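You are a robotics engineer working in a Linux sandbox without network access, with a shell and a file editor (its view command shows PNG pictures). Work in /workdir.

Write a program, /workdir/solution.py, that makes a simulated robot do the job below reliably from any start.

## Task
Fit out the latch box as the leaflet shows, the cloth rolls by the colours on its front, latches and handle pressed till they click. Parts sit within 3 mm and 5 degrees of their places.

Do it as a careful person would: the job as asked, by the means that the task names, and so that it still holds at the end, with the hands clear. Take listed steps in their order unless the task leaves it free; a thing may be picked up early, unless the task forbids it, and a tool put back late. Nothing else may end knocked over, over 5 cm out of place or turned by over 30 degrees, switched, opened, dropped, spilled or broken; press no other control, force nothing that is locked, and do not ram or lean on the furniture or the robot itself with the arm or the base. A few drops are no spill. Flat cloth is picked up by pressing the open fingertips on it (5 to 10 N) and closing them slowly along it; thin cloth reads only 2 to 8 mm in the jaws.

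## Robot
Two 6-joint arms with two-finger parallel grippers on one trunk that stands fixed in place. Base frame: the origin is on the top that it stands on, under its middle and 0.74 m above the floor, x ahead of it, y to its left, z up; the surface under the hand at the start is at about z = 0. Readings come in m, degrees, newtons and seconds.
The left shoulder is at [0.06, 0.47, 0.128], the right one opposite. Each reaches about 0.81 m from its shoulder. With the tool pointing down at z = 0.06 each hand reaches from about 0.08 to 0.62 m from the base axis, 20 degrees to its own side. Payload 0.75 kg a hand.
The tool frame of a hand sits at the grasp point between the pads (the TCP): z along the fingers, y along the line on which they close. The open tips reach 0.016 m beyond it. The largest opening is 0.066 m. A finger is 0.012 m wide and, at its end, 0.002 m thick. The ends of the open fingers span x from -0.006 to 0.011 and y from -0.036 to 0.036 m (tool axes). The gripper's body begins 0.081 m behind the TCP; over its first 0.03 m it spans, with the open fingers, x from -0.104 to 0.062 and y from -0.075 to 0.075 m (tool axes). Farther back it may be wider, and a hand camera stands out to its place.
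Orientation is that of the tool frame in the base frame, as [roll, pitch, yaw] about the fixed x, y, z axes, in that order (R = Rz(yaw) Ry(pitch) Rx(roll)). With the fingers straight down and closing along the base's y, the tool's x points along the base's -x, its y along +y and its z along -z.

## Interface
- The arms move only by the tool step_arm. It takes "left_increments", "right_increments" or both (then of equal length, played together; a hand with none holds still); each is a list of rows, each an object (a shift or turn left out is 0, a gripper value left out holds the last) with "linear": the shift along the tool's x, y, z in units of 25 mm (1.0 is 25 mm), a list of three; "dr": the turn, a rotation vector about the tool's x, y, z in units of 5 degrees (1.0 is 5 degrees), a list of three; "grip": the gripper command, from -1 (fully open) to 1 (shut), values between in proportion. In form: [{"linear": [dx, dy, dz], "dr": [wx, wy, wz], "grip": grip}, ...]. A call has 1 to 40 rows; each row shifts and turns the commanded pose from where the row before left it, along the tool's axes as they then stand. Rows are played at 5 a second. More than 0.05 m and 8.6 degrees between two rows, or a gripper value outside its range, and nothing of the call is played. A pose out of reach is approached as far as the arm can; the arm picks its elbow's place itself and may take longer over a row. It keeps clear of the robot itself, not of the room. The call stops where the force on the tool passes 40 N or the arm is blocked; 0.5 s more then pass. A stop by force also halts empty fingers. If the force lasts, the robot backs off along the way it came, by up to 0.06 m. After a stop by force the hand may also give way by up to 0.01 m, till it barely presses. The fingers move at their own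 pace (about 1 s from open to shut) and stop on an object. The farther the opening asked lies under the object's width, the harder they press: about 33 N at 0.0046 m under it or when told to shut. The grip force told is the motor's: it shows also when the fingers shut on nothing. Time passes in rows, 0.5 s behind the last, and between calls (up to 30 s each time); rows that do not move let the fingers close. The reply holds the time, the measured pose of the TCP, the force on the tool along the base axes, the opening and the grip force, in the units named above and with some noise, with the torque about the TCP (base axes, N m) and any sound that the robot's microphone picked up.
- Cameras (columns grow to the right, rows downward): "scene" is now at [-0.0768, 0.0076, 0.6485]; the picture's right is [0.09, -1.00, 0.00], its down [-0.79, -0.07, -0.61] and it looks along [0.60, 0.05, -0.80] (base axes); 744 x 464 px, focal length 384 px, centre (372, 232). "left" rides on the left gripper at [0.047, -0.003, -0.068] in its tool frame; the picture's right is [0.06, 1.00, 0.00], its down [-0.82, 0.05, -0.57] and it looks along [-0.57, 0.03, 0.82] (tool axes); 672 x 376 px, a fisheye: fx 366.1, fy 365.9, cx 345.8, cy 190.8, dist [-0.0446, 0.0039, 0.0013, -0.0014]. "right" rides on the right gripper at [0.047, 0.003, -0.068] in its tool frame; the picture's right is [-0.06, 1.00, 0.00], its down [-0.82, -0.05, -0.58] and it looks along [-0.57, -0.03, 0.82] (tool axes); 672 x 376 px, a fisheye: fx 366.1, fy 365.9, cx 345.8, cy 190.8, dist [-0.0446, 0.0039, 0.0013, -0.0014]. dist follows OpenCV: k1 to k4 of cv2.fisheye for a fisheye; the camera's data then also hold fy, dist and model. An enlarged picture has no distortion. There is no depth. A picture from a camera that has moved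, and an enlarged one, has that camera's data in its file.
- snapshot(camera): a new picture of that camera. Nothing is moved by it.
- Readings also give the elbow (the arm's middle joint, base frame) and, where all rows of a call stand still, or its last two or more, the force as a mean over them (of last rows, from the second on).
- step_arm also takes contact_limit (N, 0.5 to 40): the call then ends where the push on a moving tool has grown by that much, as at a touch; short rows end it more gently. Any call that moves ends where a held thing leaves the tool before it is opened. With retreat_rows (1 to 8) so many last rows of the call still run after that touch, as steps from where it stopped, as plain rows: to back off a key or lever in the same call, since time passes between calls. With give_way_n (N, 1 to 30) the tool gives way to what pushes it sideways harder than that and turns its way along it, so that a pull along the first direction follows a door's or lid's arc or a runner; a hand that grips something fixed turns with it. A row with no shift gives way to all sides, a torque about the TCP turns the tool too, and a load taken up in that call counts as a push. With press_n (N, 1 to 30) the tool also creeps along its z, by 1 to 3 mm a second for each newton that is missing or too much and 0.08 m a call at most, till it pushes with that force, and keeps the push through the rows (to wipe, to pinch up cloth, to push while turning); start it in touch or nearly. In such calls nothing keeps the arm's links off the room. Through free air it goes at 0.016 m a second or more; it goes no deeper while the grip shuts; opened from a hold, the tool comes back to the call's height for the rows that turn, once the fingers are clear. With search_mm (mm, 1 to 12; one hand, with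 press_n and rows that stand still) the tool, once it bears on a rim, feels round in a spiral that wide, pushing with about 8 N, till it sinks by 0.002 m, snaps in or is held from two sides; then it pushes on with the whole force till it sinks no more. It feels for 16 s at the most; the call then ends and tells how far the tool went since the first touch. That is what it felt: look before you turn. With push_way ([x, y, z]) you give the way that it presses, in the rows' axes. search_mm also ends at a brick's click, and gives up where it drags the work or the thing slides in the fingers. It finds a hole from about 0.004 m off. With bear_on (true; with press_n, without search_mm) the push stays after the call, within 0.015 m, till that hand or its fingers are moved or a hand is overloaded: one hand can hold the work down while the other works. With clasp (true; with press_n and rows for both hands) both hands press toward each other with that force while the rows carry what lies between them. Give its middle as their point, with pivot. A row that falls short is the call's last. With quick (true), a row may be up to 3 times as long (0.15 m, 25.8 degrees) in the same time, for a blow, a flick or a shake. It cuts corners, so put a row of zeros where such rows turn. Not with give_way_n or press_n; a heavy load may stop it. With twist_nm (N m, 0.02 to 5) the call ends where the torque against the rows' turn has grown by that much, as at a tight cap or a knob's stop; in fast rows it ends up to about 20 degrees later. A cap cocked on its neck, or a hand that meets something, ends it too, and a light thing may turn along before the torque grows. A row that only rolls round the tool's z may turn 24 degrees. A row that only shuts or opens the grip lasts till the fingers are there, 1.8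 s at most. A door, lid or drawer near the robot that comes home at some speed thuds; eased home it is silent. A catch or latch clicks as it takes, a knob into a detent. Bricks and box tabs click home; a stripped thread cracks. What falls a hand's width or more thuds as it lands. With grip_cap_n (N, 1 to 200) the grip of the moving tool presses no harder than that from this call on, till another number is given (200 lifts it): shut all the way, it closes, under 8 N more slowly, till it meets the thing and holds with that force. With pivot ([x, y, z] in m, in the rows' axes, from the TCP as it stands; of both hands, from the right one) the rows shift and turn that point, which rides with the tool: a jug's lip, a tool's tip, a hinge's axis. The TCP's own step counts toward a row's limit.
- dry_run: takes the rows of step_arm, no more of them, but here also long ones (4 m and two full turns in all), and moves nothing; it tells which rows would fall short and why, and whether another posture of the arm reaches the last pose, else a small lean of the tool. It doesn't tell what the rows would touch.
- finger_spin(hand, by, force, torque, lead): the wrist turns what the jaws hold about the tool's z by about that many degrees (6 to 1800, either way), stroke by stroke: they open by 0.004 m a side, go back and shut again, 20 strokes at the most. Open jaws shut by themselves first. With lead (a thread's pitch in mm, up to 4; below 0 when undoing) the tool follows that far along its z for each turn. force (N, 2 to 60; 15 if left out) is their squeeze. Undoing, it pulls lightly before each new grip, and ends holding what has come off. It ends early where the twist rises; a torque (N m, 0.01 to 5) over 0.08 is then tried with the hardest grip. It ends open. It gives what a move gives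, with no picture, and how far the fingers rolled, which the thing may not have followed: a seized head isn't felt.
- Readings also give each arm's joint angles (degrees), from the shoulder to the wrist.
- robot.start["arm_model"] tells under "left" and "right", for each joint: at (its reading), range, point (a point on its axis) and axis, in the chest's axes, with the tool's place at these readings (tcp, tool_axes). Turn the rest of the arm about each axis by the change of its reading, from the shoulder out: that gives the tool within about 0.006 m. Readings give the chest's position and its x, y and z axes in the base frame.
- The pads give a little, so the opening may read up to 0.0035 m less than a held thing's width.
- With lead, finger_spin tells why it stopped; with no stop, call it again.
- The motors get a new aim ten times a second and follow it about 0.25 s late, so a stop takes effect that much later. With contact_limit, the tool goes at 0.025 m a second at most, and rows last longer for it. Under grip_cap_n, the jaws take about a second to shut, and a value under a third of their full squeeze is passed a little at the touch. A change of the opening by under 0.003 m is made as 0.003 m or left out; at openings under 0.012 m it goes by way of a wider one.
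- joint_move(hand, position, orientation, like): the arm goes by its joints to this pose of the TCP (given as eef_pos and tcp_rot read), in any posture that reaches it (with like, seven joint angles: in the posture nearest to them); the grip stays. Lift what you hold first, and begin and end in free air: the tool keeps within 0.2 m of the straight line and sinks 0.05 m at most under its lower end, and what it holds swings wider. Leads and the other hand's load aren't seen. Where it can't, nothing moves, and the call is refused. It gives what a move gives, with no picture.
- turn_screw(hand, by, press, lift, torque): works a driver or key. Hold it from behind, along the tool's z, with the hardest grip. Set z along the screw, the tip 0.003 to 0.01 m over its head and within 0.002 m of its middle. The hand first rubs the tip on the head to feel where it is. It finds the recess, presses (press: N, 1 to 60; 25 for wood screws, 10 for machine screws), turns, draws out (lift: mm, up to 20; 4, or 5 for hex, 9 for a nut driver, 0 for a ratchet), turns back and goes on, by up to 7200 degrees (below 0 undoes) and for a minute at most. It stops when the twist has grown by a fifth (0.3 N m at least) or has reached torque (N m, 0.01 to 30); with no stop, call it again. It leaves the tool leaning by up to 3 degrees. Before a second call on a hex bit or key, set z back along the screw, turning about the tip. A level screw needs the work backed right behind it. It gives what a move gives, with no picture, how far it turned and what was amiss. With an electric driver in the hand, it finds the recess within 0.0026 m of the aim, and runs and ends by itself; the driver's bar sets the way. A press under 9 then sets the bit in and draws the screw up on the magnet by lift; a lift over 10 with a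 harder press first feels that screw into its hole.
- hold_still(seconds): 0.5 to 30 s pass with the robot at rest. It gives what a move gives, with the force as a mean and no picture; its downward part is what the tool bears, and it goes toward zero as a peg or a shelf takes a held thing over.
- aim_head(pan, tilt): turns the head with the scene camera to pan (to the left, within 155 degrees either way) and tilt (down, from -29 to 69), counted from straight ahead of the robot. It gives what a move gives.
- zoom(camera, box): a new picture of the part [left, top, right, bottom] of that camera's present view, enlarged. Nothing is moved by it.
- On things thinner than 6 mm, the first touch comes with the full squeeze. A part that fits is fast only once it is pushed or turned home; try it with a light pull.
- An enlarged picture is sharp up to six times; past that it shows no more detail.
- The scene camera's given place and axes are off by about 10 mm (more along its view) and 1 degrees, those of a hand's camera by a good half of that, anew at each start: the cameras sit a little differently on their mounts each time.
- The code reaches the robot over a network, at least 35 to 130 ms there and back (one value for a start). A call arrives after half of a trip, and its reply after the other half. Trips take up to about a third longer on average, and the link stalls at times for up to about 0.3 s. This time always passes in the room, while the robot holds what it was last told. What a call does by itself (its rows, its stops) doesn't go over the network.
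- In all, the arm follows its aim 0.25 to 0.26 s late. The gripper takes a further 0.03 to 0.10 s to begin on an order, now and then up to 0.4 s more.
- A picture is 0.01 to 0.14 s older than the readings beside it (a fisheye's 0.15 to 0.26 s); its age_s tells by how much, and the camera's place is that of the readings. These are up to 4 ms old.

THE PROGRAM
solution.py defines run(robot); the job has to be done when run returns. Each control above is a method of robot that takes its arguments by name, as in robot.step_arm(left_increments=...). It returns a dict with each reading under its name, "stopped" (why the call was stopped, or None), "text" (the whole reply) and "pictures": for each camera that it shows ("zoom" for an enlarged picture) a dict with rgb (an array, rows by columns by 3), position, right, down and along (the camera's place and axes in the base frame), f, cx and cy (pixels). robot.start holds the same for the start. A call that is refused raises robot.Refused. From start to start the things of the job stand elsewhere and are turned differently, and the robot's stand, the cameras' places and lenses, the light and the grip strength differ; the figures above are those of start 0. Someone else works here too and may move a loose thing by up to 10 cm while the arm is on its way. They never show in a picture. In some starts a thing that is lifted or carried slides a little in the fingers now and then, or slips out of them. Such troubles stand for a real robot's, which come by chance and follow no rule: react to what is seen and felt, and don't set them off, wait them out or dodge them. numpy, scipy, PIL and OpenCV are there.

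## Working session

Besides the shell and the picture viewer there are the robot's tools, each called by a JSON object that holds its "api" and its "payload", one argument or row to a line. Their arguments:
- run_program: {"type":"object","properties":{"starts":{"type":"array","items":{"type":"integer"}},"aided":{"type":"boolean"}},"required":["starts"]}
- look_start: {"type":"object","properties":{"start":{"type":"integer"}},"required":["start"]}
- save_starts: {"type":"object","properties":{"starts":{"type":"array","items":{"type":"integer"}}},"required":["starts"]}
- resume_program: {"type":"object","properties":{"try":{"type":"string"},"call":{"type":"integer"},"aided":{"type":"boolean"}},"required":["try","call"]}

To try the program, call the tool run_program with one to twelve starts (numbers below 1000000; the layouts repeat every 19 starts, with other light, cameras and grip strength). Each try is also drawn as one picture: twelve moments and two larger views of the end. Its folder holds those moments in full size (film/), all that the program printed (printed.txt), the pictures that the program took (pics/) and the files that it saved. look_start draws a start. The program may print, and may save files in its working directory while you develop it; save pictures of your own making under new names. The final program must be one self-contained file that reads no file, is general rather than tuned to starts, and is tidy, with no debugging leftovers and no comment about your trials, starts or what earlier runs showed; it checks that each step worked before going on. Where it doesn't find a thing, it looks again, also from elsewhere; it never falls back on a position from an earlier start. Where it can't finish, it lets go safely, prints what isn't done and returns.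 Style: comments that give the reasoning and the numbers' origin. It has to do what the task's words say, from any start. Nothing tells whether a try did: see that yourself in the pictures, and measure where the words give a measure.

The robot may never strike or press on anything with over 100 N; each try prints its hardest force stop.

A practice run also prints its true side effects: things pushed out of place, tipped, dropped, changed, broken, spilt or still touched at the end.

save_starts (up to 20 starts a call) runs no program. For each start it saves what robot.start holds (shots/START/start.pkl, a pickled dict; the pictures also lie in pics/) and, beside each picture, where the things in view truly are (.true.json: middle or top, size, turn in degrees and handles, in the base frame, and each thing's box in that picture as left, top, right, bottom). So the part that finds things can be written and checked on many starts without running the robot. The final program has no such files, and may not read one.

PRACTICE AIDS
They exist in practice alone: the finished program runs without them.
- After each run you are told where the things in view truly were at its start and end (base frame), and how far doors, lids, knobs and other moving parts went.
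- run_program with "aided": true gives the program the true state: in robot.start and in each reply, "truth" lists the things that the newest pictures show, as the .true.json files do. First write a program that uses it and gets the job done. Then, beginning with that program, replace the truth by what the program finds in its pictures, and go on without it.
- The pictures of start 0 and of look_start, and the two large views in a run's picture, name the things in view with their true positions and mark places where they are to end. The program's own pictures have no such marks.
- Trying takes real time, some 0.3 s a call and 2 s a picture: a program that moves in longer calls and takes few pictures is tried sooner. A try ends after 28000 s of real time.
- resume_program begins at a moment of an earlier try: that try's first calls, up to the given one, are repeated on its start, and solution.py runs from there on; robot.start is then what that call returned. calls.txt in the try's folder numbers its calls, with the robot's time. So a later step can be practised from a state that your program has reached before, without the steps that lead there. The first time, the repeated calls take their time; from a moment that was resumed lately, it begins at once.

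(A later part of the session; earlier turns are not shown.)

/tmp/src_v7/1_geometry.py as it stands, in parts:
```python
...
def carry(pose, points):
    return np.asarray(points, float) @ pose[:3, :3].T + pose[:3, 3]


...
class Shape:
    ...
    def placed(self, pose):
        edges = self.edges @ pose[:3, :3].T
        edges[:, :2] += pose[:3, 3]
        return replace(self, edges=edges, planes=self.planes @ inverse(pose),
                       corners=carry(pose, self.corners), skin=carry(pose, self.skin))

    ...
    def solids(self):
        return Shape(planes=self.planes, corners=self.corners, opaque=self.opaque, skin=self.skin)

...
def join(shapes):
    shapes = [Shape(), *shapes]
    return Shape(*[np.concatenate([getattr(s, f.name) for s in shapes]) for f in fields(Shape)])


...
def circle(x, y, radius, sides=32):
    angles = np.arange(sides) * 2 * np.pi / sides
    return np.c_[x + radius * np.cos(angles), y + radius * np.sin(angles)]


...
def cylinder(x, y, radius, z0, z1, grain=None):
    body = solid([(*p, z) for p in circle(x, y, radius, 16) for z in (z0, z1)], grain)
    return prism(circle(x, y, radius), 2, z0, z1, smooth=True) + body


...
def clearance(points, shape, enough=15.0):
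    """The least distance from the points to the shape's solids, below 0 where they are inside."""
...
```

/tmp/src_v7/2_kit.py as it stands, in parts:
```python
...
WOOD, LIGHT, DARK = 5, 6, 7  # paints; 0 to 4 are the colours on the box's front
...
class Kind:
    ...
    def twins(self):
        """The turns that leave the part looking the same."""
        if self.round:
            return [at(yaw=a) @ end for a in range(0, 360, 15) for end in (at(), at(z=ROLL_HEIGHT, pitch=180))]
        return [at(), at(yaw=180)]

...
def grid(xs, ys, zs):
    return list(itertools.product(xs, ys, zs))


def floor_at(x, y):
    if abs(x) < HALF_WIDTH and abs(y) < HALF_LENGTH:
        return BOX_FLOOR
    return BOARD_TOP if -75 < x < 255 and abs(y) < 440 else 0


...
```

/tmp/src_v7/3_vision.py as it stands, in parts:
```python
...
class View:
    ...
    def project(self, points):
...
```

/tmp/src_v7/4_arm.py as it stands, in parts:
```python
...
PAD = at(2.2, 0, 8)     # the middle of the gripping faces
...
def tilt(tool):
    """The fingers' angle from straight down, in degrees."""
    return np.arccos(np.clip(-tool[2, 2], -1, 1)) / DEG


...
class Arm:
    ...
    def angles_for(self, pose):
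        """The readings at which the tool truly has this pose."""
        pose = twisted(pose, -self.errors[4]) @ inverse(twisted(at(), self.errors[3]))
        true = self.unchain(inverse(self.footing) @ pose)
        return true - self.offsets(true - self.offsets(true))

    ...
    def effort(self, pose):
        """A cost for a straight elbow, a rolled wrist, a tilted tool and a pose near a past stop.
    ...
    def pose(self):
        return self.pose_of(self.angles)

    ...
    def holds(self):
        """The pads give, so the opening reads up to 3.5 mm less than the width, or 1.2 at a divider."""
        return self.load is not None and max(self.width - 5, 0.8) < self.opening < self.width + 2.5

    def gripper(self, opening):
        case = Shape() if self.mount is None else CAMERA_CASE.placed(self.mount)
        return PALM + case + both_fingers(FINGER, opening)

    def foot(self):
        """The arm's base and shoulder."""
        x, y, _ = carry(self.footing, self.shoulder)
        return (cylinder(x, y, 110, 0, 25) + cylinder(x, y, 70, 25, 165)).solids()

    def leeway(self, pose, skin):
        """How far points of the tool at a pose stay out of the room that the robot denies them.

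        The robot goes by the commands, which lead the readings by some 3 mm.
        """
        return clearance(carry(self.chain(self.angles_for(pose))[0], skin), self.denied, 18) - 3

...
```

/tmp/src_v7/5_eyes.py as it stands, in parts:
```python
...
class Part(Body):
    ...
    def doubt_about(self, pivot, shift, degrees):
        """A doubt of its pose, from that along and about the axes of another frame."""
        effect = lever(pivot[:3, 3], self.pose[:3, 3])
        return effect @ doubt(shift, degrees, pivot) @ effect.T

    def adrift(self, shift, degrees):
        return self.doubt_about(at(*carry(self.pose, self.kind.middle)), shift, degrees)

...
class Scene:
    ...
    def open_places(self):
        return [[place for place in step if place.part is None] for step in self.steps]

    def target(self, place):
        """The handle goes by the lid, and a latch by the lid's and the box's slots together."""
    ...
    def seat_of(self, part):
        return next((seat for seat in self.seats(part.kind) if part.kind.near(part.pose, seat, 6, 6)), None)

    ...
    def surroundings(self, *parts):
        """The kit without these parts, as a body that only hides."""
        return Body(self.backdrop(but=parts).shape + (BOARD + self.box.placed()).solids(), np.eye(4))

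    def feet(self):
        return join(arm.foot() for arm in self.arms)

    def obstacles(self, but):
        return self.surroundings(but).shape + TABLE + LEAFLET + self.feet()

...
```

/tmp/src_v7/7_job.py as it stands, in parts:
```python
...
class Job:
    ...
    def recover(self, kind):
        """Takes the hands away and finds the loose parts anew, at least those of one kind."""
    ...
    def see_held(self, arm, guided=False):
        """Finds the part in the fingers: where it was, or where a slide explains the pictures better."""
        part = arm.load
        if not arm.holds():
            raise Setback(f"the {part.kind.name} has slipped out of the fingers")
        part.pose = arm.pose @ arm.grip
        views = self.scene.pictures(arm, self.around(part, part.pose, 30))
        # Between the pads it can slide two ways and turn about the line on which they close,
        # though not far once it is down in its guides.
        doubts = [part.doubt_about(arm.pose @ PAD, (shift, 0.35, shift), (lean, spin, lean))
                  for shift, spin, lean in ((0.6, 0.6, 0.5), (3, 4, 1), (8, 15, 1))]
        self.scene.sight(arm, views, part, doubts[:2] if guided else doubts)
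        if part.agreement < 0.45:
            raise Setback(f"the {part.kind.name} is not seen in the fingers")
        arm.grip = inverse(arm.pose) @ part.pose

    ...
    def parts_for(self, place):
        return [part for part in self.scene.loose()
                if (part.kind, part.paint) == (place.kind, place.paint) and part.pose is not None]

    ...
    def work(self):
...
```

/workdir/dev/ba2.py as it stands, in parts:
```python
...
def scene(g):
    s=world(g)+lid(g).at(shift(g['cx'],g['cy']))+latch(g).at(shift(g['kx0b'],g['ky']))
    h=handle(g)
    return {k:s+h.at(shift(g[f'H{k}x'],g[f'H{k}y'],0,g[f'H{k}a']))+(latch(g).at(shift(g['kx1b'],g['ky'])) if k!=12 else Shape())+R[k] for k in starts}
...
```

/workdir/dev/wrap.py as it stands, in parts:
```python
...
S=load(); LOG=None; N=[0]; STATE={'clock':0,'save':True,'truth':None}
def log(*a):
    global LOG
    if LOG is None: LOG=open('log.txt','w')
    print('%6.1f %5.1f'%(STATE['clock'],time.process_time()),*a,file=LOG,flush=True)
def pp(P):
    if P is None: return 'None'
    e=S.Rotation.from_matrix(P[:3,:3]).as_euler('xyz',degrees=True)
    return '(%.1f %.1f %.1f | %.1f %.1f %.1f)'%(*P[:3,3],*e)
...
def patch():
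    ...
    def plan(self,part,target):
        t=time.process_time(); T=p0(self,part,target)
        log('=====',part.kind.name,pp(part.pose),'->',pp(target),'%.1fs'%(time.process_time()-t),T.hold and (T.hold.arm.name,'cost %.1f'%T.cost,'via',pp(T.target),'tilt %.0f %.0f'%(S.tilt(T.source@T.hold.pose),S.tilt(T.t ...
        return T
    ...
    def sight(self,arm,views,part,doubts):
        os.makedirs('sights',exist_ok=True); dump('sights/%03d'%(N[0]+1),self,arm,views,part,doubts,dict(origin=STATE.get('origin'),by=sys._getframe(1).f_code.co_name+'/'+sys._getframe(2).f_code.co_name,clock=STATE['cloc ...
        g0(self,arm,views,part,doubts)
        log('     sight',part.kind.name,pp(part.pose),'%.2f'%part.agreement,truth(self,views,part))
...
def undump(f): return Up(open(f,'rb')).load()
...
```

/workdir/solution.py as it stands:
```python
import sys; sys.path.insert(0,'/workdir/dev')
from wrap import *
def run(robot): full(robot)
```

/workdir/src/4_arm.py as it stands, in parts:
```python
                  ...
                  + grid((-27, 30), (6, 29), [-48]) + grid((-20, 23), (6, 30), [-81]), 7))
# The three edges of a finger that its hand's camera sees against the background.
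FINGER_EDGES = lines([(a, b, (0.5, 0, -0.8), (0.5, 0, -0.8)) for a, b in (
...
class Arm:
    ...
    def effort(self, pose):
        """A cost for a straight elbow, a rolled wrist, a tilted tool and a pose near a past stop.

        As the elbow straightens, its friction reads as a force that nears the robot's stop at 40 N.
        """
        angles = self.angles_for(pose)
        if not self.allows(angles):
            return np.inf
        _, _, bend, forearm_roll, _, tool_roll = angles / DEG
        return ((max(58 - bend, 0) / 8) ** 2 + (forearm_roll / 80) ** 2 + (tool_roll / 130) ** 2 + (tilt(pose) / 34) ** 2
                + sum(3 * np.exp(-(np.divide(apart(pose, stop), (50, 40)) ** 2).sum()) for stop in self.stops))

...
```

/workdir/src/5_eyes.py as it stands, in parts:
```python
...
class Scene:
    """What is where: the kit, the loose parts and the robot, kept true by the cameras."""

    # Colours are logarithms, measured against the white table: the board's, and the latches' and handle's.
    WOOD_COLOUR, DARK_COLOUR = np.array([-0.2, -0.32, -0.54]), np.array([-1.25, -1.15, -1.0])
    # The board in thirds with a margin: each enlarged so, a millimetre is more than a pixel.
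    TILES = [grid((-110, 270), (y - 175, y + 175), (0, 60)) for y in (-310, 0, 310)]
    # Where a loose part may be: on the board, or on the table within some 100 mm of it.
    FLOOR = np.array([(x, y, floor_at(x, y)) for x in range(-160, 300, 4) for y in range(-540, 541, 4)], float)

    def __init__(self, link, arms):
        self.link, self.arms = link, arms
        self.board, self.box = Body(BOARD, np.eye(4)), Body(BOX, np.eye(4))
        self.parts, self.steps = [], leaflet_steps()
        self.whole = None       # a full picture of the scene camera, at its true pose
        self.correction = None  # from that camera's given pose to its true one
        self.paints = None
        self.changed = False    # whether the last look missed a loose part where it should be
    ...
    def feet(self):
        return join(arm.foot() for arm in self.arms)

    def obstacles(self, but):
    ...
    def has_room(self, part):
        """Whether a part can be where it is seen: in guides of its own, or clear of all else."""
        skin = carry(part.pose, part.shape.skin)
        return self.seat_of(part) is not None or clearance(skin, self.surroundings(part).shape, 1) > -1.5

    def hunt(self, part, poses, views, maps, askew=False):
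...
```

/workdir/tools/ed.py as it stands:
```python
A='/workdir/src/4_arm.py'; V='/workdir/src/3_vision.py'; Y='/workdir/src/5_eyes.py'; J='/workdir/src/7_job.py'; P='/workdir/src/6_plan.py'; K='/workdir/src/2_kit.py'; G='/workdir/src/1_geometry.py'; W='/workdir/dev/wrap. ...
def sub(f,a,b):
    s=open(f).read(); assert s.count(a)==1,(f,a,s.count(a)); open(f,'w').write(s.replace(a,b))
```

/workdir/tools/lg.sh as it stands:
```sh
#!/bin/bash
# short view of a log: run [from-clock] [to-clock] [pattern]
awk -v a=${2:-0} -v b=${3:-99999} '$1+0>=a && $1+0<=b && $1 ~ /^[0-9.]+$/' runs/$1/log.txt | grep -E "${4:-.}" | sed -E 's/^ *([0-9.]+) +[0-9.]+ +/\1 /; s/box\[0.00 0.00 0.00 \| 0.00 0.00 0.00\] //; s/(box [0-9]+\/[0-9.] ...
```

View /tmp/whole.png

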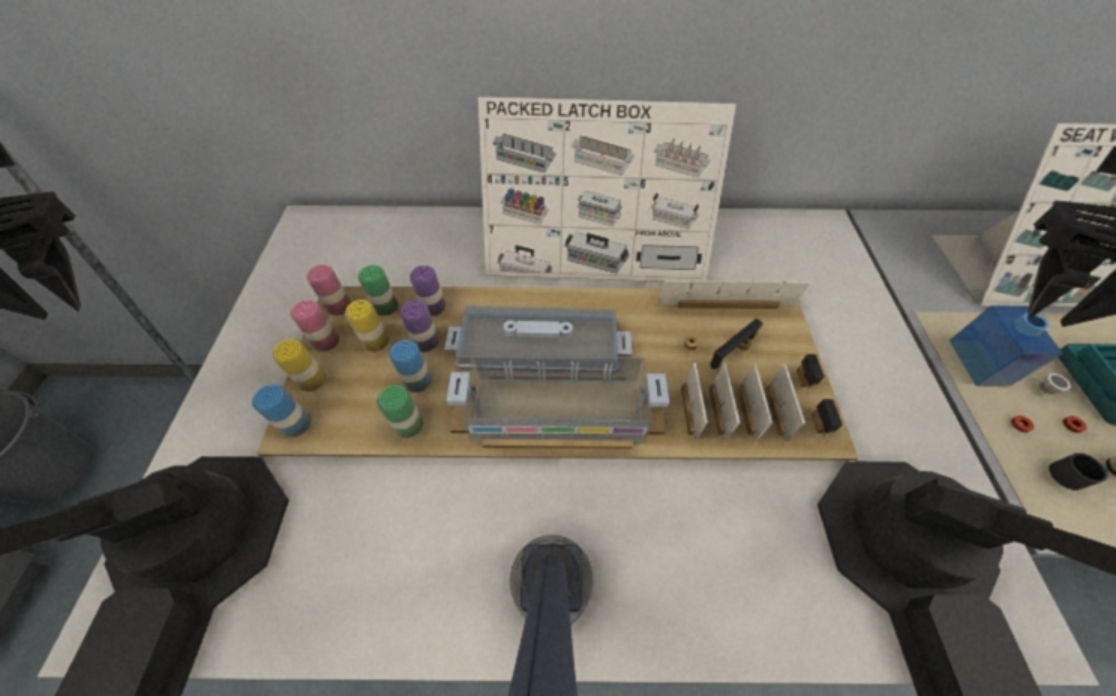

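```bash
cd /workdir && python - <<'E'
exec(open('/workdir/tools/ed.py').read())
sub(Y,'''    # The board in thirds with a margin: each enlarged so, a millimetre is more than a pixel.
    TILES = [grid((-110, 270), (y - 175, y + 175), (0, 60)) for y in (-310, 0, 310)]
    # Where a loose part may be: on the board, or on the table within some 100 mm of it.
    FLOOR = np.array([(x, y, floor_at(x, y)) for x in range(-160, 300, 4) for y in range(-540, 541, 4)], float)
''','''    # The board in thirds with a margin, and the table in front of it in halves: each enlarged so,
    # a millimetre is more than a pixel.
    TILES = [*(grid((-110, 270), (y - 175, y + 175), (0, 60)) for y in (-310, 0, 310)),
             *(grid((-290, -70), (y - 200, y + 200), (0, 40)) for y in (-170, 170))]
    # Where a loose part may be: within some 100 mm of the board or of a haven in front of it.
    FLOOR = np.array([(x, y, floor_at(x, y))
                      for x in range(-260, 300, 4) for y in range(-540, 541, 4)], float)
''')
sub(Y,'''        return join(arm.foot() for arm in self.arms)
''','''        """Those of both arms and of the scene camera's mast."""
        return join(arm.foot() + MAST_FOOT.placed(arm.footing) for arm in self.arms)
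''')
sub(Y,'''        return self.seat_of(part) is not None or clearance(skin, self.surroundings(part).shape, 1) > -1.5
''','''        others = self.surroundings(part).shape + self.feet()
        return self.seat_of(part) is not None or clearance(skin, others, 1) > -1.5
''')
sub(A,'''# The three edges of a finger''','''MAST_FOOT = cylinder(0, 0, 45, 0, 36).solids()      # in the base frame
# The three edges of a finger''')
sub(A,'''(max(58 - bend, 0) / 8) ** 2 +''','''(max(58 - bend, 0) / 8) ** 3 +''')
sub(J,'''        # Between the pads it can slide two ways and turn about the line on which they close,
        # though not far once it is down in its guides.
        doubts = [part.doubt_about(arm.pose @ PAD, (shift, 0.35, shift), (lean, spin, lean))
                  for shift, spin, lean in ((0.6, 0.6, 0.5), (3, 4, 1), (8, 15, 1))]
        self.scene.sight(arm, views, part, doubts[:2] if guided else doubts)
''','''        # Between the pads it can slide two ways and turn about the line on which they close.
        doubts = [part.doubt_about(arm.pose @ PAD, (shift, 0.35, shift), (lean, spin, lean))
                  for shift, spin, lean in ((0.6, 0.6, 0.5), (3, 4, 1), (8, 15, 1))]
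        if guided:  # down in its guides, it can only go far along them
            doubts[1:] = [part.adrift([0.8, 0.8, 3], 1.5)]
        self.scene.sight(arm, views, part, doubts)
''')
E
python - <<'E'
import sys; sys.path.insert(0,'/workdir/dev')
from wrap import *
job,=undump('/workdir/runs/026_start275343/setback1313.pkl')
v=job.scene.whole
# mast base outline
im=cv2.resize(v.image[...,::-1].astype(np.uint8),None,fx=4,fy=4,interpolation=cv2.INTER_CUBIC)
for arm,c in zip(job.arms,((0,0,255),(0,255,0))):
    for sh in (S.cylinder(0,0,45,0,36).placed(arm.footing),S.cylinder(*S.carry(arm.footing,arm.shoulder)[:2],110,0,25)):
        for u in v.project(sh.edges[:,0]): cv2.circle(im,tuple(int(x) for x in (u+.5)*4),2,c,-1)
cv2.imwrite('/tmp/whole.png',cv2.resize(im[1100:,200:2900],None,fx=.55,fy=.55,interpolation=cv2.INTER_AREA))
E
```

```text
(no output)
```

View /tmp/whole.png

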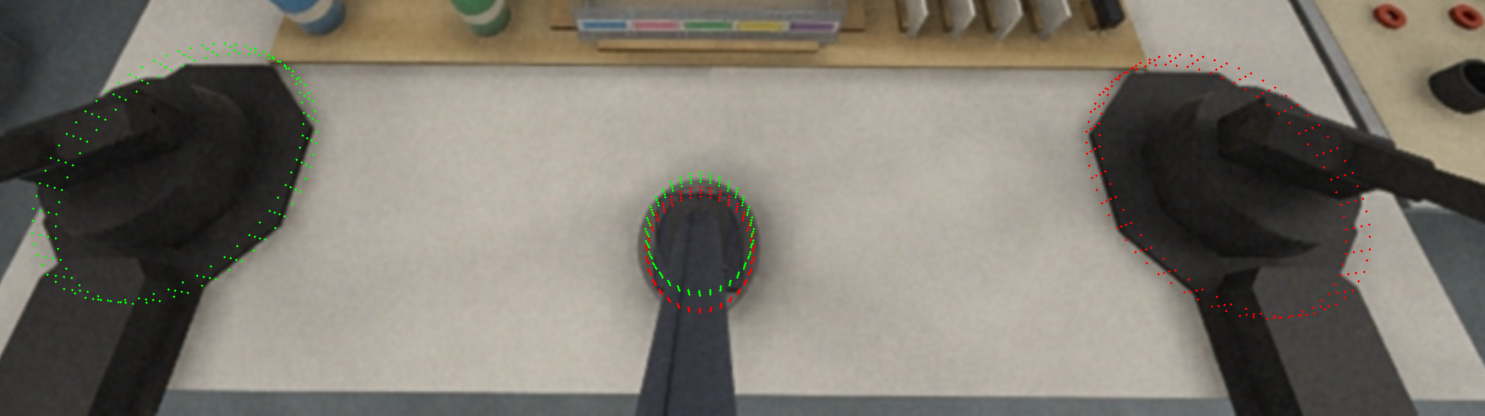

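```bash
cd /workdir && python - <<'E'
exec(open('/workdir/tools/ed.py').read())
sub(A,'cylinder(0, 0, 45, 0, 36).solids() ','cylinder(0, 0, 52, 0, 36).solids() ')
sub(Y,'''        others = self.surroundings(part).shape + self.feet()
        return self.seat_of(part) is not None or clearance(skin, others, 1) > -1.5
''','''        if part.paint == DARK and clearance(skin, self.feet()) < 5:
            return False  # a corner of the robot's foot can pass for such a part
        return self.seat_of(part) is not None or clearance(skin, self.surroundings(part).shape, 1) > -1.5
''')
E
ls runs/026_start275343/film; ls runs/026_start275343/pics | sed -n '280,320p' | tr '\n' ' '; grep -n "1313\|1328" runs/026_start275343/calls.txt | head
```

```text
00_0s.png
01_101s.png
02_173s.png
03_351s.png
04_685s.png
05_943s.png
06_1302s.png
07_1607s.png
08_2228s.png
09_3065s.png
10_3414s.png
11_3789s.png
1193_left.png 1195_left.json 1195_left.png 1197_left.json 1197_left.png 1199_left.json 1199_left.png 119_zoom.json 119_zoom.png 1201_left.json 1201_left.png 1204_left.json 1204_left.png 1205_left.json 1205_left.png 1207_zoom.json 1207_zoom.png 1208_zoom.json 1208_zoom.png 1209_zoom.json 1209_zoom.png 1211_right.json 1211_right.png 1213_right.json 1213_right.png 1215_right.json 1215_right.png 1217_right.json 1217_right.png 1219_right.json 1219_right.png 1221_right.json 1221_right.png 1223_right.json 1223_right.png 1225_right.json 1225_right.png 1227_right.json 1227_right.png 122_right.json 122_right.png 672:672 1313.8 s step_arm
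673:673 1313.8 s snapshot
674:674 1313.9 s zoom
677:677 1328.6 s step_arm
678:678 1328.7 s zoom
679:679 1328.8 s zoom
680:680 1328.9 s zoom
```

```bash
cd /workdir && cat > dev/resume.py <<'E'
import sys; sys.path.insert(0,'/workdir/dev')
from wrap import *
def run(robot):
    patch()
    job,=undump('/workdir/runs/026_start275343/setback1313.pkl')
    STATE['job']=job; job.link.robot=robot; job.link.readings=robot.start
    try:
        job.recover(S.LATCH); job.work()
    except Exception: log(traceback.format_exc()); print(traceback.format_exc()[-160:])
    print([p.name for s in job.scene.open_places() for p in s])
E
cp dev/resume.py solution.py; sed -n 668,676p runs/026_start275343/calls.txt
```

```text
668 1281.6 s zoom
669 1293.9 s step_arm
670 1301.8 s step_arm
671 1311.1 s step_arm
672 1313.8 s step_arm
673 1313.8 s snapshot
674 1313.9 s zoom
675 1316.1 s snapshot
676 1326.3 s step_arm
```

```bash
cd /workdir && cat > /tmp/t4.py <<'E'
import sys; sys.path.insert(0,'/workdir/dev')
from wrap import *
def show(T): return T.hold and (T.hold.arm.name,'w',T.hold.width,'cost %.1f'%T.cost,'via',pp(T.target),'tilt %.0f %.0f'%(S.tilt(T.source@T.hold.pose),S.tilt(T.target@T.hold.pose)))
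job,=undump('runs/026_start275343/setback1313.pkl')
for a in job.arms: a.stops=[]
sc=job.scene; place=[p for st in sc.open_places() for p in st][0]
part=[p for p in job.parts_for(place) if abs(p.pose[2,2])<.5][0]
P0=part.pose.copy()
for ang in range(0,360,45):
  for yaw in (0,40):
    x,y=np.array([-146,-177])+90*np.array([np.cos(np.radians(ang)),np.sin(np.radians(ang))])
    part.pose=S.at(x,y,S.floor_at(x,y+0)+8,yaw=yaw,roll=-90)
    t=time.process_time(); T=job.planner.plan(part,sc.target(place)); print(ang,pp(part.pose),show(T),'%.1fs'%(time.process_time()-t),flush=True)
E
timeout 560 python /tmp/t4.py
```

```text
0 (-56.0 -177.0 18.0 | -90.0 0.0 0.0) None 1.6s
0 (-56.0 -177.0 18.0 | -90.0 0.0 40.0) ('right', 'w', 40, 'cost 17.2', 'via', '(-145.0 -178.0 8.0 | -90.0 0.0 0.0)', 'tilt 0 0') 10.1s
45 (-82.4 -113.4 8.0 | -90.0 0.0 0.0) None 1.6s
45 (-82.4 -113.4 8.0 | -90.0 0.0 40.0) None 1.2s
90 (-146.0 -87.0 8.0 | -90.0 0.0 0.0) ('left', 'w', 43.8, 'cost 14.9', 'via', '(6.0 295.8 18.0 | 90.0 0.0 150.0)', 'tilt 0 0') 22.2s
90 (-146.0 -87.0 8.0 | -90.0 0.0 40.0) ('left', 'w', 43.8, 'cost 17.8', 'via', '(6.0 295.8 18.0 | 90.0 0.0 150.0)', 'tilt 0 0') 21.1s
135 (-209.6 -113.4 8.0 | -90.0 0.0 0.0) None 1.8s
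135 (-209.6 -113.4 8.0 | -90.0 0.0 40.0) None 1.9s
180 (-236.0 -177.0 8.0 | -90.0 0.0 0.0) ('right', 'w', 40, 'cost 17.6', 'via', '(-145.0 -178.0 8.0 | -90.0 0.0 0.0)', 'tilt 0 0') 11.1s
180 (-236.0 -177.0 8.0 | -90.0 0.0 40.0) ('right', 'w', 43.8, 'cost 14.5', 'via', '(140.0 -118.0 18.0 | 90.0 0.0 180.0)', 'tilt 0 0') 11.6s
225 (-209.6 -240.6 8.0 | -90.0 0.0 0.0) ('right', 'w', 43.8, 'cost 11.5', 'via', '(-145.0 -178.0 8.0 | -90.0 0.0 0.0)', 'tilt 0 0') 10.3s
225 (-209.6 -240.6 8.0 | -90.0 0.0 40.0) ('right', 'w', 43.8, 'cost 11.5', 'via', '(-145.0 -178.0 8.0 | -90.0 0.0 0.0)', 'tilt 0 0') 11.9s
270 (-146.0 -267.0 8.0 | -90.0 0.0 0.0) ('right', 'w', 43.8, 'cost 11.5', 'via', '(-145.0 -178.0 8.0 | -90.0 0.0 0.0)', 'tilt 0 0') 19.2s
270 (-146.0 -267.0 8.0 | -90.0 0.0 40.0) ('right', 'w', 43.8, 'cost 11.6', 'via', '(-145.0 -178.0 8.0 | -90.0 0.0 0.0)', 'tilt 0 0') 14.1s
315 (-82.4 -240.6 8.0 | -90.0 0.0 0.0) None 1.3s
315 (-82.4 -240.6 8.0 | -90.0 0.0 40.0) None 1.4s
```

```bash
cd /workdir && cat > /tmp/t5.py <<'E'
import sys; sys.path.insert(0,'/workdir/dev')
from wrap import *
job,=undump('runs/026_start275343/setback1313.pkl')
for a in job.arms: a.stops=[]
sc=job.scene; place=[p for st in sc.open_places() for p in st][0]
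part=[p for p in job.parts_for(place) if abs(p.pose[2,2])<.5][0]
part.pose=S.at(-209.6,-113.4,8,yaw=0,roll=-90)
ob=sc.obstacles(but=part)
for hold in job.planner.holds(part.kind):
    arm=hold.arm
    for tw_ in part.kind.twins():
        tool=part.pose@tw_@hold.pose
        if S.tilt(tool)<60:
            e=arm.effort(tool); skin=arm.gripper(hold.opening).skin
            if arm.name=='right' and S.tilt(tool)<50: print(arm.name,hold.width,pp(tool),'e %.1f'%e,np.degrees(arm.angles_for(tool)).round(),'room %.1f lee %.1f'%(S.clearance(S.carry(tool,skin),ob,5),arm.leeway(tool,skin)))
E
python /tmp/t5.py
```

```text
right 43.8 (-209.6 -75.0 15.3 | -180.0 -45.0 -90.0) e inf [ 94.  59.  57.   2. 108.   4.] room -10.0 lee -48.0
right 43.8 (-209.6 -78.1 18.4 | 180.0 45.0 90.0) e inf [  94.   58.   59.    2.  108. -176.] room -10.3 lee -47.4
right 43.8 (-209.6 -76.4 17.0 | -180.0 -35.0 -90.0) e inf [94. 51. 66.  1. 96.  4.] room -4.4 lee -47.7
right 43.8 (-209.6 -80.0 19.5 | 180.0 35.0 90.0) e inf [  94.   50.   68.    1.   96. -176.] room -2.3 lee -47.7
right 43.8 (-209.6 -79.1 19.0 | -180.0 -20.0 -90.0) e inf [94. 41. 81.  0. 78.  4.] room 2.9 lee -43.9
right 43.8 (-209.6 -83.2 20.5 | 180.0 20.0 90.0) e inf [  94.   39.   82.    1.   78. -176.] room 3.0 lee -38.1
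right 43.8 (-209.6 -83.2 20.5 | 180.0 0.0 -90.0) e 0.0 [95. 28. 99. -1. 52.  6.] room 4.5 lee -15.1
right 43.8 (-209.6 -87.6 20.5 | 180.0 0.0 90.0) e inf [  95.   27.  100.   -1.   52. -175.] room 4.5 lee -5.9
right 40 (-207.4 -93.4 17.0 | 180.0 0.0 180.0) e 0.5 [ 95.  27. 102.  -1.  51.  95.] room 1.0 lee -14.8
right 40 (-209.3 -93.4 17.3 | 180.0 12.0 180.0) e 0.9 [101.  28. 101. -15.  54. 110.] room 0.1 lee -22.3
right 40 (-205.6 -93.4 16.3 | 180.0 -12.0 180.0) e 0.5 [ 88.  27. 102.  14.  51.  79.] room 0.1 lee -3.6
right 40 (-211.3 -93.4 17.1 | 180.0 24.0 180.0) e inf [107.  31.  99. -27.  60. 123.] room -0.5 lee -36.8
right 40 (-203.9 -93.4 15.3 | 180.0 -24.0 180.0) e 0.9 [ 82.  29. 102.  28.  55.  64.] room -17.0 lee 0.8
right 40 (-213.0 -93.4 16.6 | 180.0 35.0 180.0) e inf [112.  35.  97. -36.  67. 132.] room -0.7 lee -50.6
right 40 (-202.6 -93.4 14.1 | 180.0 -35.0 180.0) e 1.5 [ 77.  33. 101.  38.  61.  53.] room -18.2 lee 5.6
right 40 (-214.4 -93.4 15.9 | 180.0 45.0 180.0) e inf [116.  40.  94. -42.  74. 138.] room -2.4 lee -56.2
right 40 (-201.7 -93.4 12.8 | 180.0 -45.0 180.0) e 2.2 [ 73.  37. 100.  45.  67.  45.] room -17.7 lee 9.1
right 40 (-211.8 -93.4 17.0 | 180.0 0.0 -0.0) e 0.4 [ 96.  27. 102.  -1.  51. -84.] room 1.0 lee -20.2
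right 40 (-209.9 -93.4 17.3 | 180.0 12.0 -0.0) e 0.8 [  89.   27.  102.   15.   51. -100.] room 0.1 lee -7.6
right 40 (-213.6 -93.4 16.3 | 180.0 -12.0 -0.0) e inf [102.  28. 100. -15.  54. -69.] room 0.1 lee -26.5
right 40 (-207.9 -93.4 17.1 | 180.0 24.0 -0.0) e 1.4 [  83.   29.  102.   28.   55. -115.] room -0.5 lee -1.8
right 40 (-215.3 -93.4 15.3 | 180.0 -24.0 -0.0) e inf [108.  32.  99. -27.  60. -56.] room -0.5 lee -45.0
right 40 (-206.2 -93.4 16.6 | 180.0 35.0 -0.0) e 2.2 [  77.   32.  101.   39.   61. -126.] room -0.7 lee 2.1
right 40 (-216.6 -93.4 14.1 | 180.0 -35.0 -0.0) e inf [113.  36.  96. -36.  66. -48.] room -1.7 lee -55.1
right 40 (-204.8 -93.4 15.9 | 180.0 45.0 -0.0) e 3.1 [  73.   36.  100.   46.   67. -134.] room -0.6 lee 5.9
right 40 (-217.5 -93.4 12.8 | 180.0 -45.0 -0.0) e inf [116.  40.  94. -42.  73. -42.] room -9.1 lee -56.3
```

{"api": "resume_program", "payload": {
  "try": "026_start275343",
  "call": 674
}}

```text
start 275343: the program ran to its end; ended at 1700 s after 198 calls; force stops 0; side effects: none; picture: runs/027_start275343/film.png
truly, at the start (base frame, m): long divider middle [0.456, -0.311, 0.041], turned -90.0 degrees; short divider middle [0.241, -0.211, 0.041], turned -90.0 degrees; short divider middle [0.241, -0.256, 0.041], turned -90.0 degrees; short divider middle [0.241, -0.301, 0.041], turned -90.0 degrees; short divider middle [0.241, -0.346, 0.041], turned -90.0 degrees; blue cloth roll middle [0.29, 0.219, 0.054], turned -90.0 degrees; blue cloth roll middle [0.213, 0.389, 0.054], turned -90.0 degrees; pink cloth roll middle [0.444, 0.389, 0.054], turned -90.0 degrees; pink cloth roll middle [0.367, 0.389, 0.054], turned -90.0 degrees; green cloth roll middle [0.213, 0.219, 0.054], turned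 -90.0 degrees; green cloth roll middle [0.444, 0.304, 0.054], turned -90.0 degrees; yellow cloth roll middle [0.367, 0.304, 0.054], turned -90.0 degrees; yellow cloth roll middle [0.29, 0.389, 0.054], turned -90.0 degrees; purple cloth roll middle [0.444, 0.219, 0.054], turned -90.0 degrees; purple cloth roll middle [0.367, 0.219, 0.054], turned -90.0 degrees; clear lid middle [0.366, 0.027, 0.035], turned 89.0 degrees
truly, at the end (base frame, m): long divider middle [0.24, -0.005, 0.045], turned -90.0 degrees; short divider middle [0.24, 0.072, 0.045], turned -90.0 degrees; short divider middle [0.24, 0.02, 0.045], turned -90.0 degrees; short divider middle [0.24, -0.03, 0.045], turned -90.0 degrees; short divider middle [0.241, -0.081, 0.045], turned -90.0 degrees; blue cloth roll middle [0.265, 0.097, 0.058], turned -105.0 degrees; blue cloth roll middle [0.215, 0.097, 0.058], turned -105.0 degrees; pink cloth roll middle [0.215, 0.046, 0.058], turned -120.0 degrees; pink cloth roll middle [0.265, 0.046, 0.058], turned -150.0 degrees; green cloth roll middle [0.265, -0.005, 0.058], turned -75.0 degrees; green cloth roll middle [0.215, -0.006, 0.058], turned -105.0 degrees; yellow cloth roll middle [0.266, -0.058, 0.058], turned -106.0 degrees; yellow cloth roll middle [0.215, -0.056, 0.058], turned -120.0 degrees; purple cloth roll middle [0.214, -0.108, 0.058], turned -105.0 degrees; purple cloth roll middle [0.267, -0.105, 0.058], turned -120.0 degrees; clear lid middle [0.241, -0.005, 0.099], turned 90.0 degrees
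[]
```

```bash
cd /workdir && W=170 tools/lg.sh 027_start275343 0 9999 "=====|PRINT|survey|heard|slid|^ *[0-9.]+ +[0-9.]+ +latch" | head -60
```

```text
1326.5 survey 20.3s
1326.5 latch 7 (-20.2 -400.0 11.4 | 0.0 0.0 -0.4) 69 0.84 0.84
1326.5 latch 7 (-200.6 -227.4 7.1 | 88.6 -0.6 179.3) 123 0.56 0.81
1326.5 survey picture 2
1326.5 ===== latch (-200.6 -227.4 7.1 | 88.6 -0.6 179.3) -> (-0.9 144.2 70.5 | 0.0 0.0 0.1) 7.4s ('right', 'cost 11.6', 'via', '(-145.0 -178.0 8.0 | -90.0 0.0 0.0)', 'til
1326.5 ===== latch (-20.2 -400.0 11.4 | 0.0 0.0 -0.4) -> (-0.9 144.2 70.5 | 0.0 0.0 0.1) 9.6s None
1364.5 slid? 142/0.80 [0.10 0.01 -0.00 | -0.00 0.14 0.21]
1372.1 slid? 151/0.77 [-0.13 -0.97 0.55 | 0.95 -0.41 -0.06]
1383.2 slid? 162/0.78 [-0.00 -0.04 -0.43 | 1.23 -0.15 0.05]
1387.5 slid? 151/0.74 [0.34 0.26 -0.96 | 0.99 0.36 0.40]
1391.6 slid? 135/0.80 [-0.02 0.00 0.00 | -0.00 -0.00 -0.03]
1391.6 ===== latch (-144.8 -178.1 8.0 | -90.0 0.0 0.2) -> (-0.6 144.4 70.5 | 0.0 0.0 0.1) 6.9s ('left', 'cost 6.4', 'via', '(-0.6 144.4 70.5 | 0.0 0.0 0.1)', 'tilt 35 55'
1419.2 slid? 167/0.86 [-0.00 0.01 0.00 | 0.00 0.00 0.02]
1425.6 slid? 123/0.76 [0.07 -0.04 0.00 | 0.00 0.00 0.15]
1447.5 slid? 185/0.84 [-0.02 -0.07 0.02 | -0.15 0.00 0.01]
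1453.5 slid? 187/0.90 [0.05 0.04 -0.00 | 0.07 -0.08 0.05]
1470.4 slid? 161/0.94 [0.08 -0.10 -0.04 | -0.16 -0.15 0.08]
1475.6 slid? 138/0.93 [-0.04 0.06 0.11 | 0.14 0.01 -0.04]
1475.6 ===== latch (-1.0 144.2 71.6 | 0 0 -0.3) -> (-0.1 144.1 70.5 | 0.0 0.0 -0.0) 1.5s ('left', 'cost 0.4', 'via', '(-0.1 144.1 70.5 | 0.0 0.0 180.0)', 'tilt 12 12', 'b
1488.7 slid? 115/0.98 [-0.15 -0.21 0.11 | -0.50 0.24 -0.24]
1493.6 slid? 107/0.82 [-0.01 0.37 0.16 | 0.76 0.08 -0.20]
1500.3 slid? 147/0.76 [0.25 0.12 -0.00 | 0.35 -0.57 0.49]
1507.1 << step_arm None ['heard: snap']
1512.0 slid? 136/1.00 [-0.13 -0.05 -0.04 | -0.11 0.27 0.05]
1512.0 ===== latch (-20.2 -400.0 11.4 | 0.0 0.0 -0.4) -> (-0.4 -142.1 70.5 | 0.0 0.0 -0.1) 5.0s ('right', 'cost 6.0', 'via', '(60.0 -400.0 11.4 | 0.0 0.0 0.0)', 'tilt 0 0
1530.8 slid? 101/0.98 [-0.01 -0.00 0.00 | 0.00 0.00 -0.11]
1535.2 slid? 77/0.92 [0.00 0.00 0.00 | -0.00 -0.00 0.12]
1547.2 slid? 142/0.80 [0.34 -0.68 -0.18 | -1.07 -0.59 0.28]
1549.5 slid? 144/0.86 [0.08 -0.16 -0.12 | -0.25 0.00 -0.05]
1559.2 slid? 123/0.86 [-0.14 -0.27 -0.13 | -0.38 0.44 -0.12]
1563.1 slid? 117/0.95 [-0.04 0.03 0.00 | 0.00 0.00 -0.16]
1563.1 ===== latch (59.8 -400.1 11.4 | 0.0 0.0 -0.3) -> (-0.4 -142.1 70.5 | 0.0 0.0 -0.1) 1.4s ('right', 'cost 0.9', 'via', '(-0.4 -142.1 70.5 | 0.0 0.0 -0.1)', 'tilt 12 
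1571.9 slid? 111/0.98 [-0.03 0.01 0.00 | -0.00 -0.00 -0.20]
1576.5 slid? 86/0.91 [0.01 0.00 0.00 | -0.00 0.00 -0.02]
1588.8 slid? 154/0.90 [-0.02 0.16 0.03 | 0.45 0.07 -0.05]
1593.6 slid? 153/0.84 [-0.01 0.06 0.02 | 0.18 0.03 0.03]
1611.0 slid? 127/0.87 [-0.04 0.04 -0.03 | 0.04 0.05 -0.05]
1616.7 << step_arm None ['heard: snap']
1622.2 slid? 126/1.00 [-0.01 0.15 -0.02 | 0.27 0.01 -0.04]
1622.2 ===== handle (108.2 -290.2 10.0 | 0.0 0.0 39.6) -> (0.0 1.0 113.0 | 0.0 0.0 -0.2) 1.2s ('right', 'cost 0.9', 'via', '(0.0 1.0 113.0 | 0.0 0.0 -0.2)', 'tilt 12 12',
1634.0 slid? 175/0.94 [0.04 -0.04 0.00 | 0.00 0.00 0.01]
1638.7 slid? 115/0.92 [0.42 -0.52 0.00 | -0.00 -0.00 -0.01]
1654.5 slid? 228/0.85 [-0.13 -0.05 0.07 | -0.02 0.17 -0.02]
1657.8 slid? 223/0.86 [-0.40 0.05 0.03 | 0.07 0.51 -0.01]
1669.5 slid? 212/0.86 [-0.08 -0.02 0.05 | -0.03 0.09 -0.01]
1678.1 slid? 210/0.91 [-0.04 0.06 0.10 | 0.18 0.03 0.03]
1685.7 << step_arm None ['heard: snap']
1690.6 slid? 284/0.93 [0.04 0.17 -0.01 | 0.45 -0.07 0.14]
```

View /workdir/runs/027_start275343/film.png

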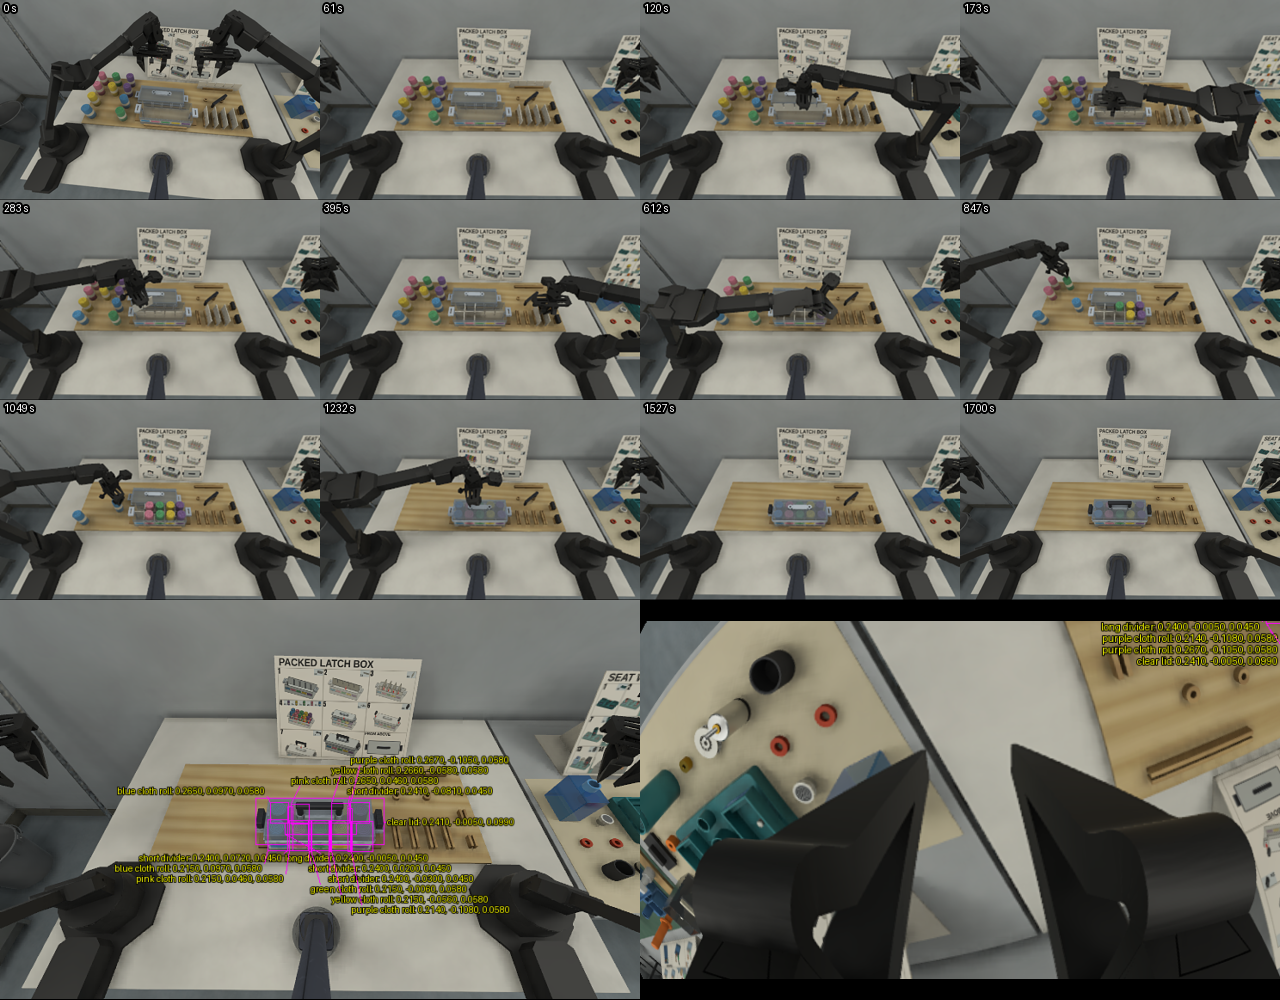

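```bash
cd /workdir && cp -r src /tmp/src_v8 && for f in src/[1-3]*.py; do awk -v f=$(basename $f) 'length>100 {print f":"FNR": "$0}' $f; done | cut -d_ -f2-; grep -n "DIVIDER_TOP\|WOOD\b" src/*.py
```

```text
geometry.py:152:     return Shape(pieces, np.repeat(np.broadcast_to(smooth, len(edges)), count), np.ones(len(pieces)))
geometry.py:204:     return (corners[:, None] + radius * np.stack([np.cos(angles), np.sin(angles)], 2)).reshape(-1, 2)
geometry.py:238:              for low, high, normal in zip(profile, profile[1:], normals[1:]) if abs(normal[1]) < 0.1]
geometry.py:249:             least = min(least, (near @ shape.planes[k, :, :3].T + shape.planes[k, :, 3]).max(1).min())
kit.py:24:             + (cuboid(w - WALL, w, -l, l, z0, z1) + cuboid(-w, w, l - WALL, l, z0, z1)).paired()).clear()
kit.py:33:         half += prism(outline[:, ::-1], 1, 120.1, l) + cuboid(sign * 2.1, sign * 5.3, 120.1, l, BOX_FLOOR, 65)
kit.py:37:     patches = join(prism(oblong(0.982 * y - 21.4, 0.982 * y + 21.4, 43, 59.7), 0, 0, HALF_WIDTH + 0.1,
kit.py:66: LEAFLET = solid([(x, y, z) for y in (-330, 270) for x, z in ((260, 0), (360, 310), (500, 310), (500, 0))])
kit.py:91:     return (lathe(end + [(radius, ROLL_HEIGHT - z) for radius, z in end[::-1]]) + band.lines(~band.smooth)
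kit.py:106:     return rounded_block(-21.9, 21.9, -8, 8, BLADE, 40, 2.2, 5) + block(-12.7, 12.7, -2, 2, 0, BLADE, 4)
kit.py:110:     leg = cylinder(0, SOCKET_Y, 7.8, PIN, 36.1, grain=5) + cylinder(0, SOCKET_Y, 3.6, 0, PIN, grain=4)
kit.py:125:     grips: list    # each a frame (closing along y, hand towards z), the pads' way back, and the width
kit.py:139:             return [at(yaw=a) @ end for a in range(0, 360, 15) for end in (at(), at(z=ROLL_HEIGHT, pitch=180))]
kit.py:144:         poses = [at(roll=roll, pitch=pitch) @ self.rests[-1] for roll, pitch in ((30, 0), (-30, 0), (0, 25), (0, -25))]
kit.py:148:         return abs(pose[0, 3]) < HALF_WIDTH and abs(pose[1, 3]) < LATCH_Y + 10 and abs(pose[2, 2]) > 0.9
kit.py:157:         """How far straight up it goes to be free of its guides and of the stands, with room to spare."""
kit.py:164:             return apart(a @ middle, b @ middle)[0], np.arccos(min(abs(a[:3, 2] @ b[:3, 2]), 1)) / DEG
kit.py:187: ROLL_LYING, LATCH_LYING, HANDLE_LYING = at(-44, 0, 21.5, pitch=90), at(0, 28, 8, roll=90), at(-42, 0, 7.7, pitch=90)
kit.py:189: LONG = Kind("long divider", long_divider_shape(), spots=grid([0], (0, -115, -51, 51, 115), (52, 42, 58)),
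kit.py:193: SHORT = Kind("short divider", short_divider_shape(), spots=grid((12, -12, -42, 42), [0], (52, 42, 58)),
kit.py:196: ROLL = Kind("cloth roll", roll_shape(), spots=[(0, 0, 84), *((*p, 86) for p in circle(0, 0, 16, 8)), (0, 0, 72)],
kit.py:199: LID = Kind("lid", lid_shape(), spots=grid((0, -8, 8), (0, -28, 28), [48]) + grid((-18, 18), (-150, 150), [12]),
kit.py:205:              rests=[at(), LATCH_LYING], stands=LATCH_STANDS, havens=laid_out(LATCH_LYING, range(0, 360, 30)),
kit.py:210: HANDLE = Kind("handle", handle_shape(), spots=grid([0], (0, -25, 25, -48, 48), [43]) + grid([0], (-45, 45), [24]),
kit.py:211:               rests=[at(), HANDLE_LYING], stands=[HANDLE_STAND], havens=laid_out(HANDLE_LYING, range(0, 360, 45)),
kit.py:233:             *([Place(f"short divider {k + 1}", SHORT, LIGHT, at(0, y, BOX_FLOOR))] for k, y in enumerate(SLOTS[::-1])),
vision.py:49:         flat, boxes = local[:, :2] / local[:, 2:], corners[..., :2] / np.maximum(corners[..., 2:], 1e-3)
vision.py:102:         left, middle, right, steps = contrast[:, :-2], contrast[:, 1:-1], contrast[:, 2:], steps[2:-2]
vision.py:103:         merit = middle ** 2.25 / (middle ** 2 + 0.035 ** 2) * np.exp(-0.5 * (steps / (0.6 * reach)) ** 2)
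vision.py:107:         offset = steps[best[1]] + 0.25 * (left - right) / np.minimum(left - 2 * middle + right, -1e-9)
vision.py:108:         return np.clip(offset, -reach, reach), (merit[best] > 0) * middle ** 2 / (middle ** 2 + 0.05 ** 2)
vision.py:113:             small = cv2.resize(self.image, None, fx=1 / scale, fy=1 / scale, interpolation=cv2.INTER_AREA)
vision.py:114:             dx, dy = (cv2.Sobel(np.log(small + 20), cv2.CV_32F, *d, scale=1 / 8) for d in ((1, 0), (0, 1)))
vision.py:118:             maps = [cv2.GaussianBlur(ridge * np.cos(angle - np.float32(k * np.pi / 8)) ** 8, (0, 0), 1.0)
vision.py:124:         return maps[way, np.clip(cell[..., 1], 0, maps.shape[1] - 1), np.clip(cell[..., 0], 0, maps.shape[2] - 1)]
vision.py:222:             guesses = np.r_[best, np.repeat(best, 24, 0) + random.standard_normal((24 * len(best), 6)) @ scatter.T]
vision.py:243:             trust = weights * strengths / (1 + ((offsets - rows @ step) * 4 / reach) ** 2) / self.PIXEL ** 2
vision.py:250:         self.strain = ((gone + step) ** 2).sum()  # the square of the way gone, in standard deviations
vision.py:260:     """Fits with ever wider doubts of one body, as a fit that starts too sure may stick at wrong edges.
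src/2_kit.py:5:BOARD_TOP, BOX_FLOOR, DIVIDER_TOP, BOX_RIM = 10.0, 14.0, 76.0, 82.0
src/2_kit.py:114:WOOD, LIGHT, DARK = 5, 6, 7  # paints; 0 to 4 are the colours on the box's front
```

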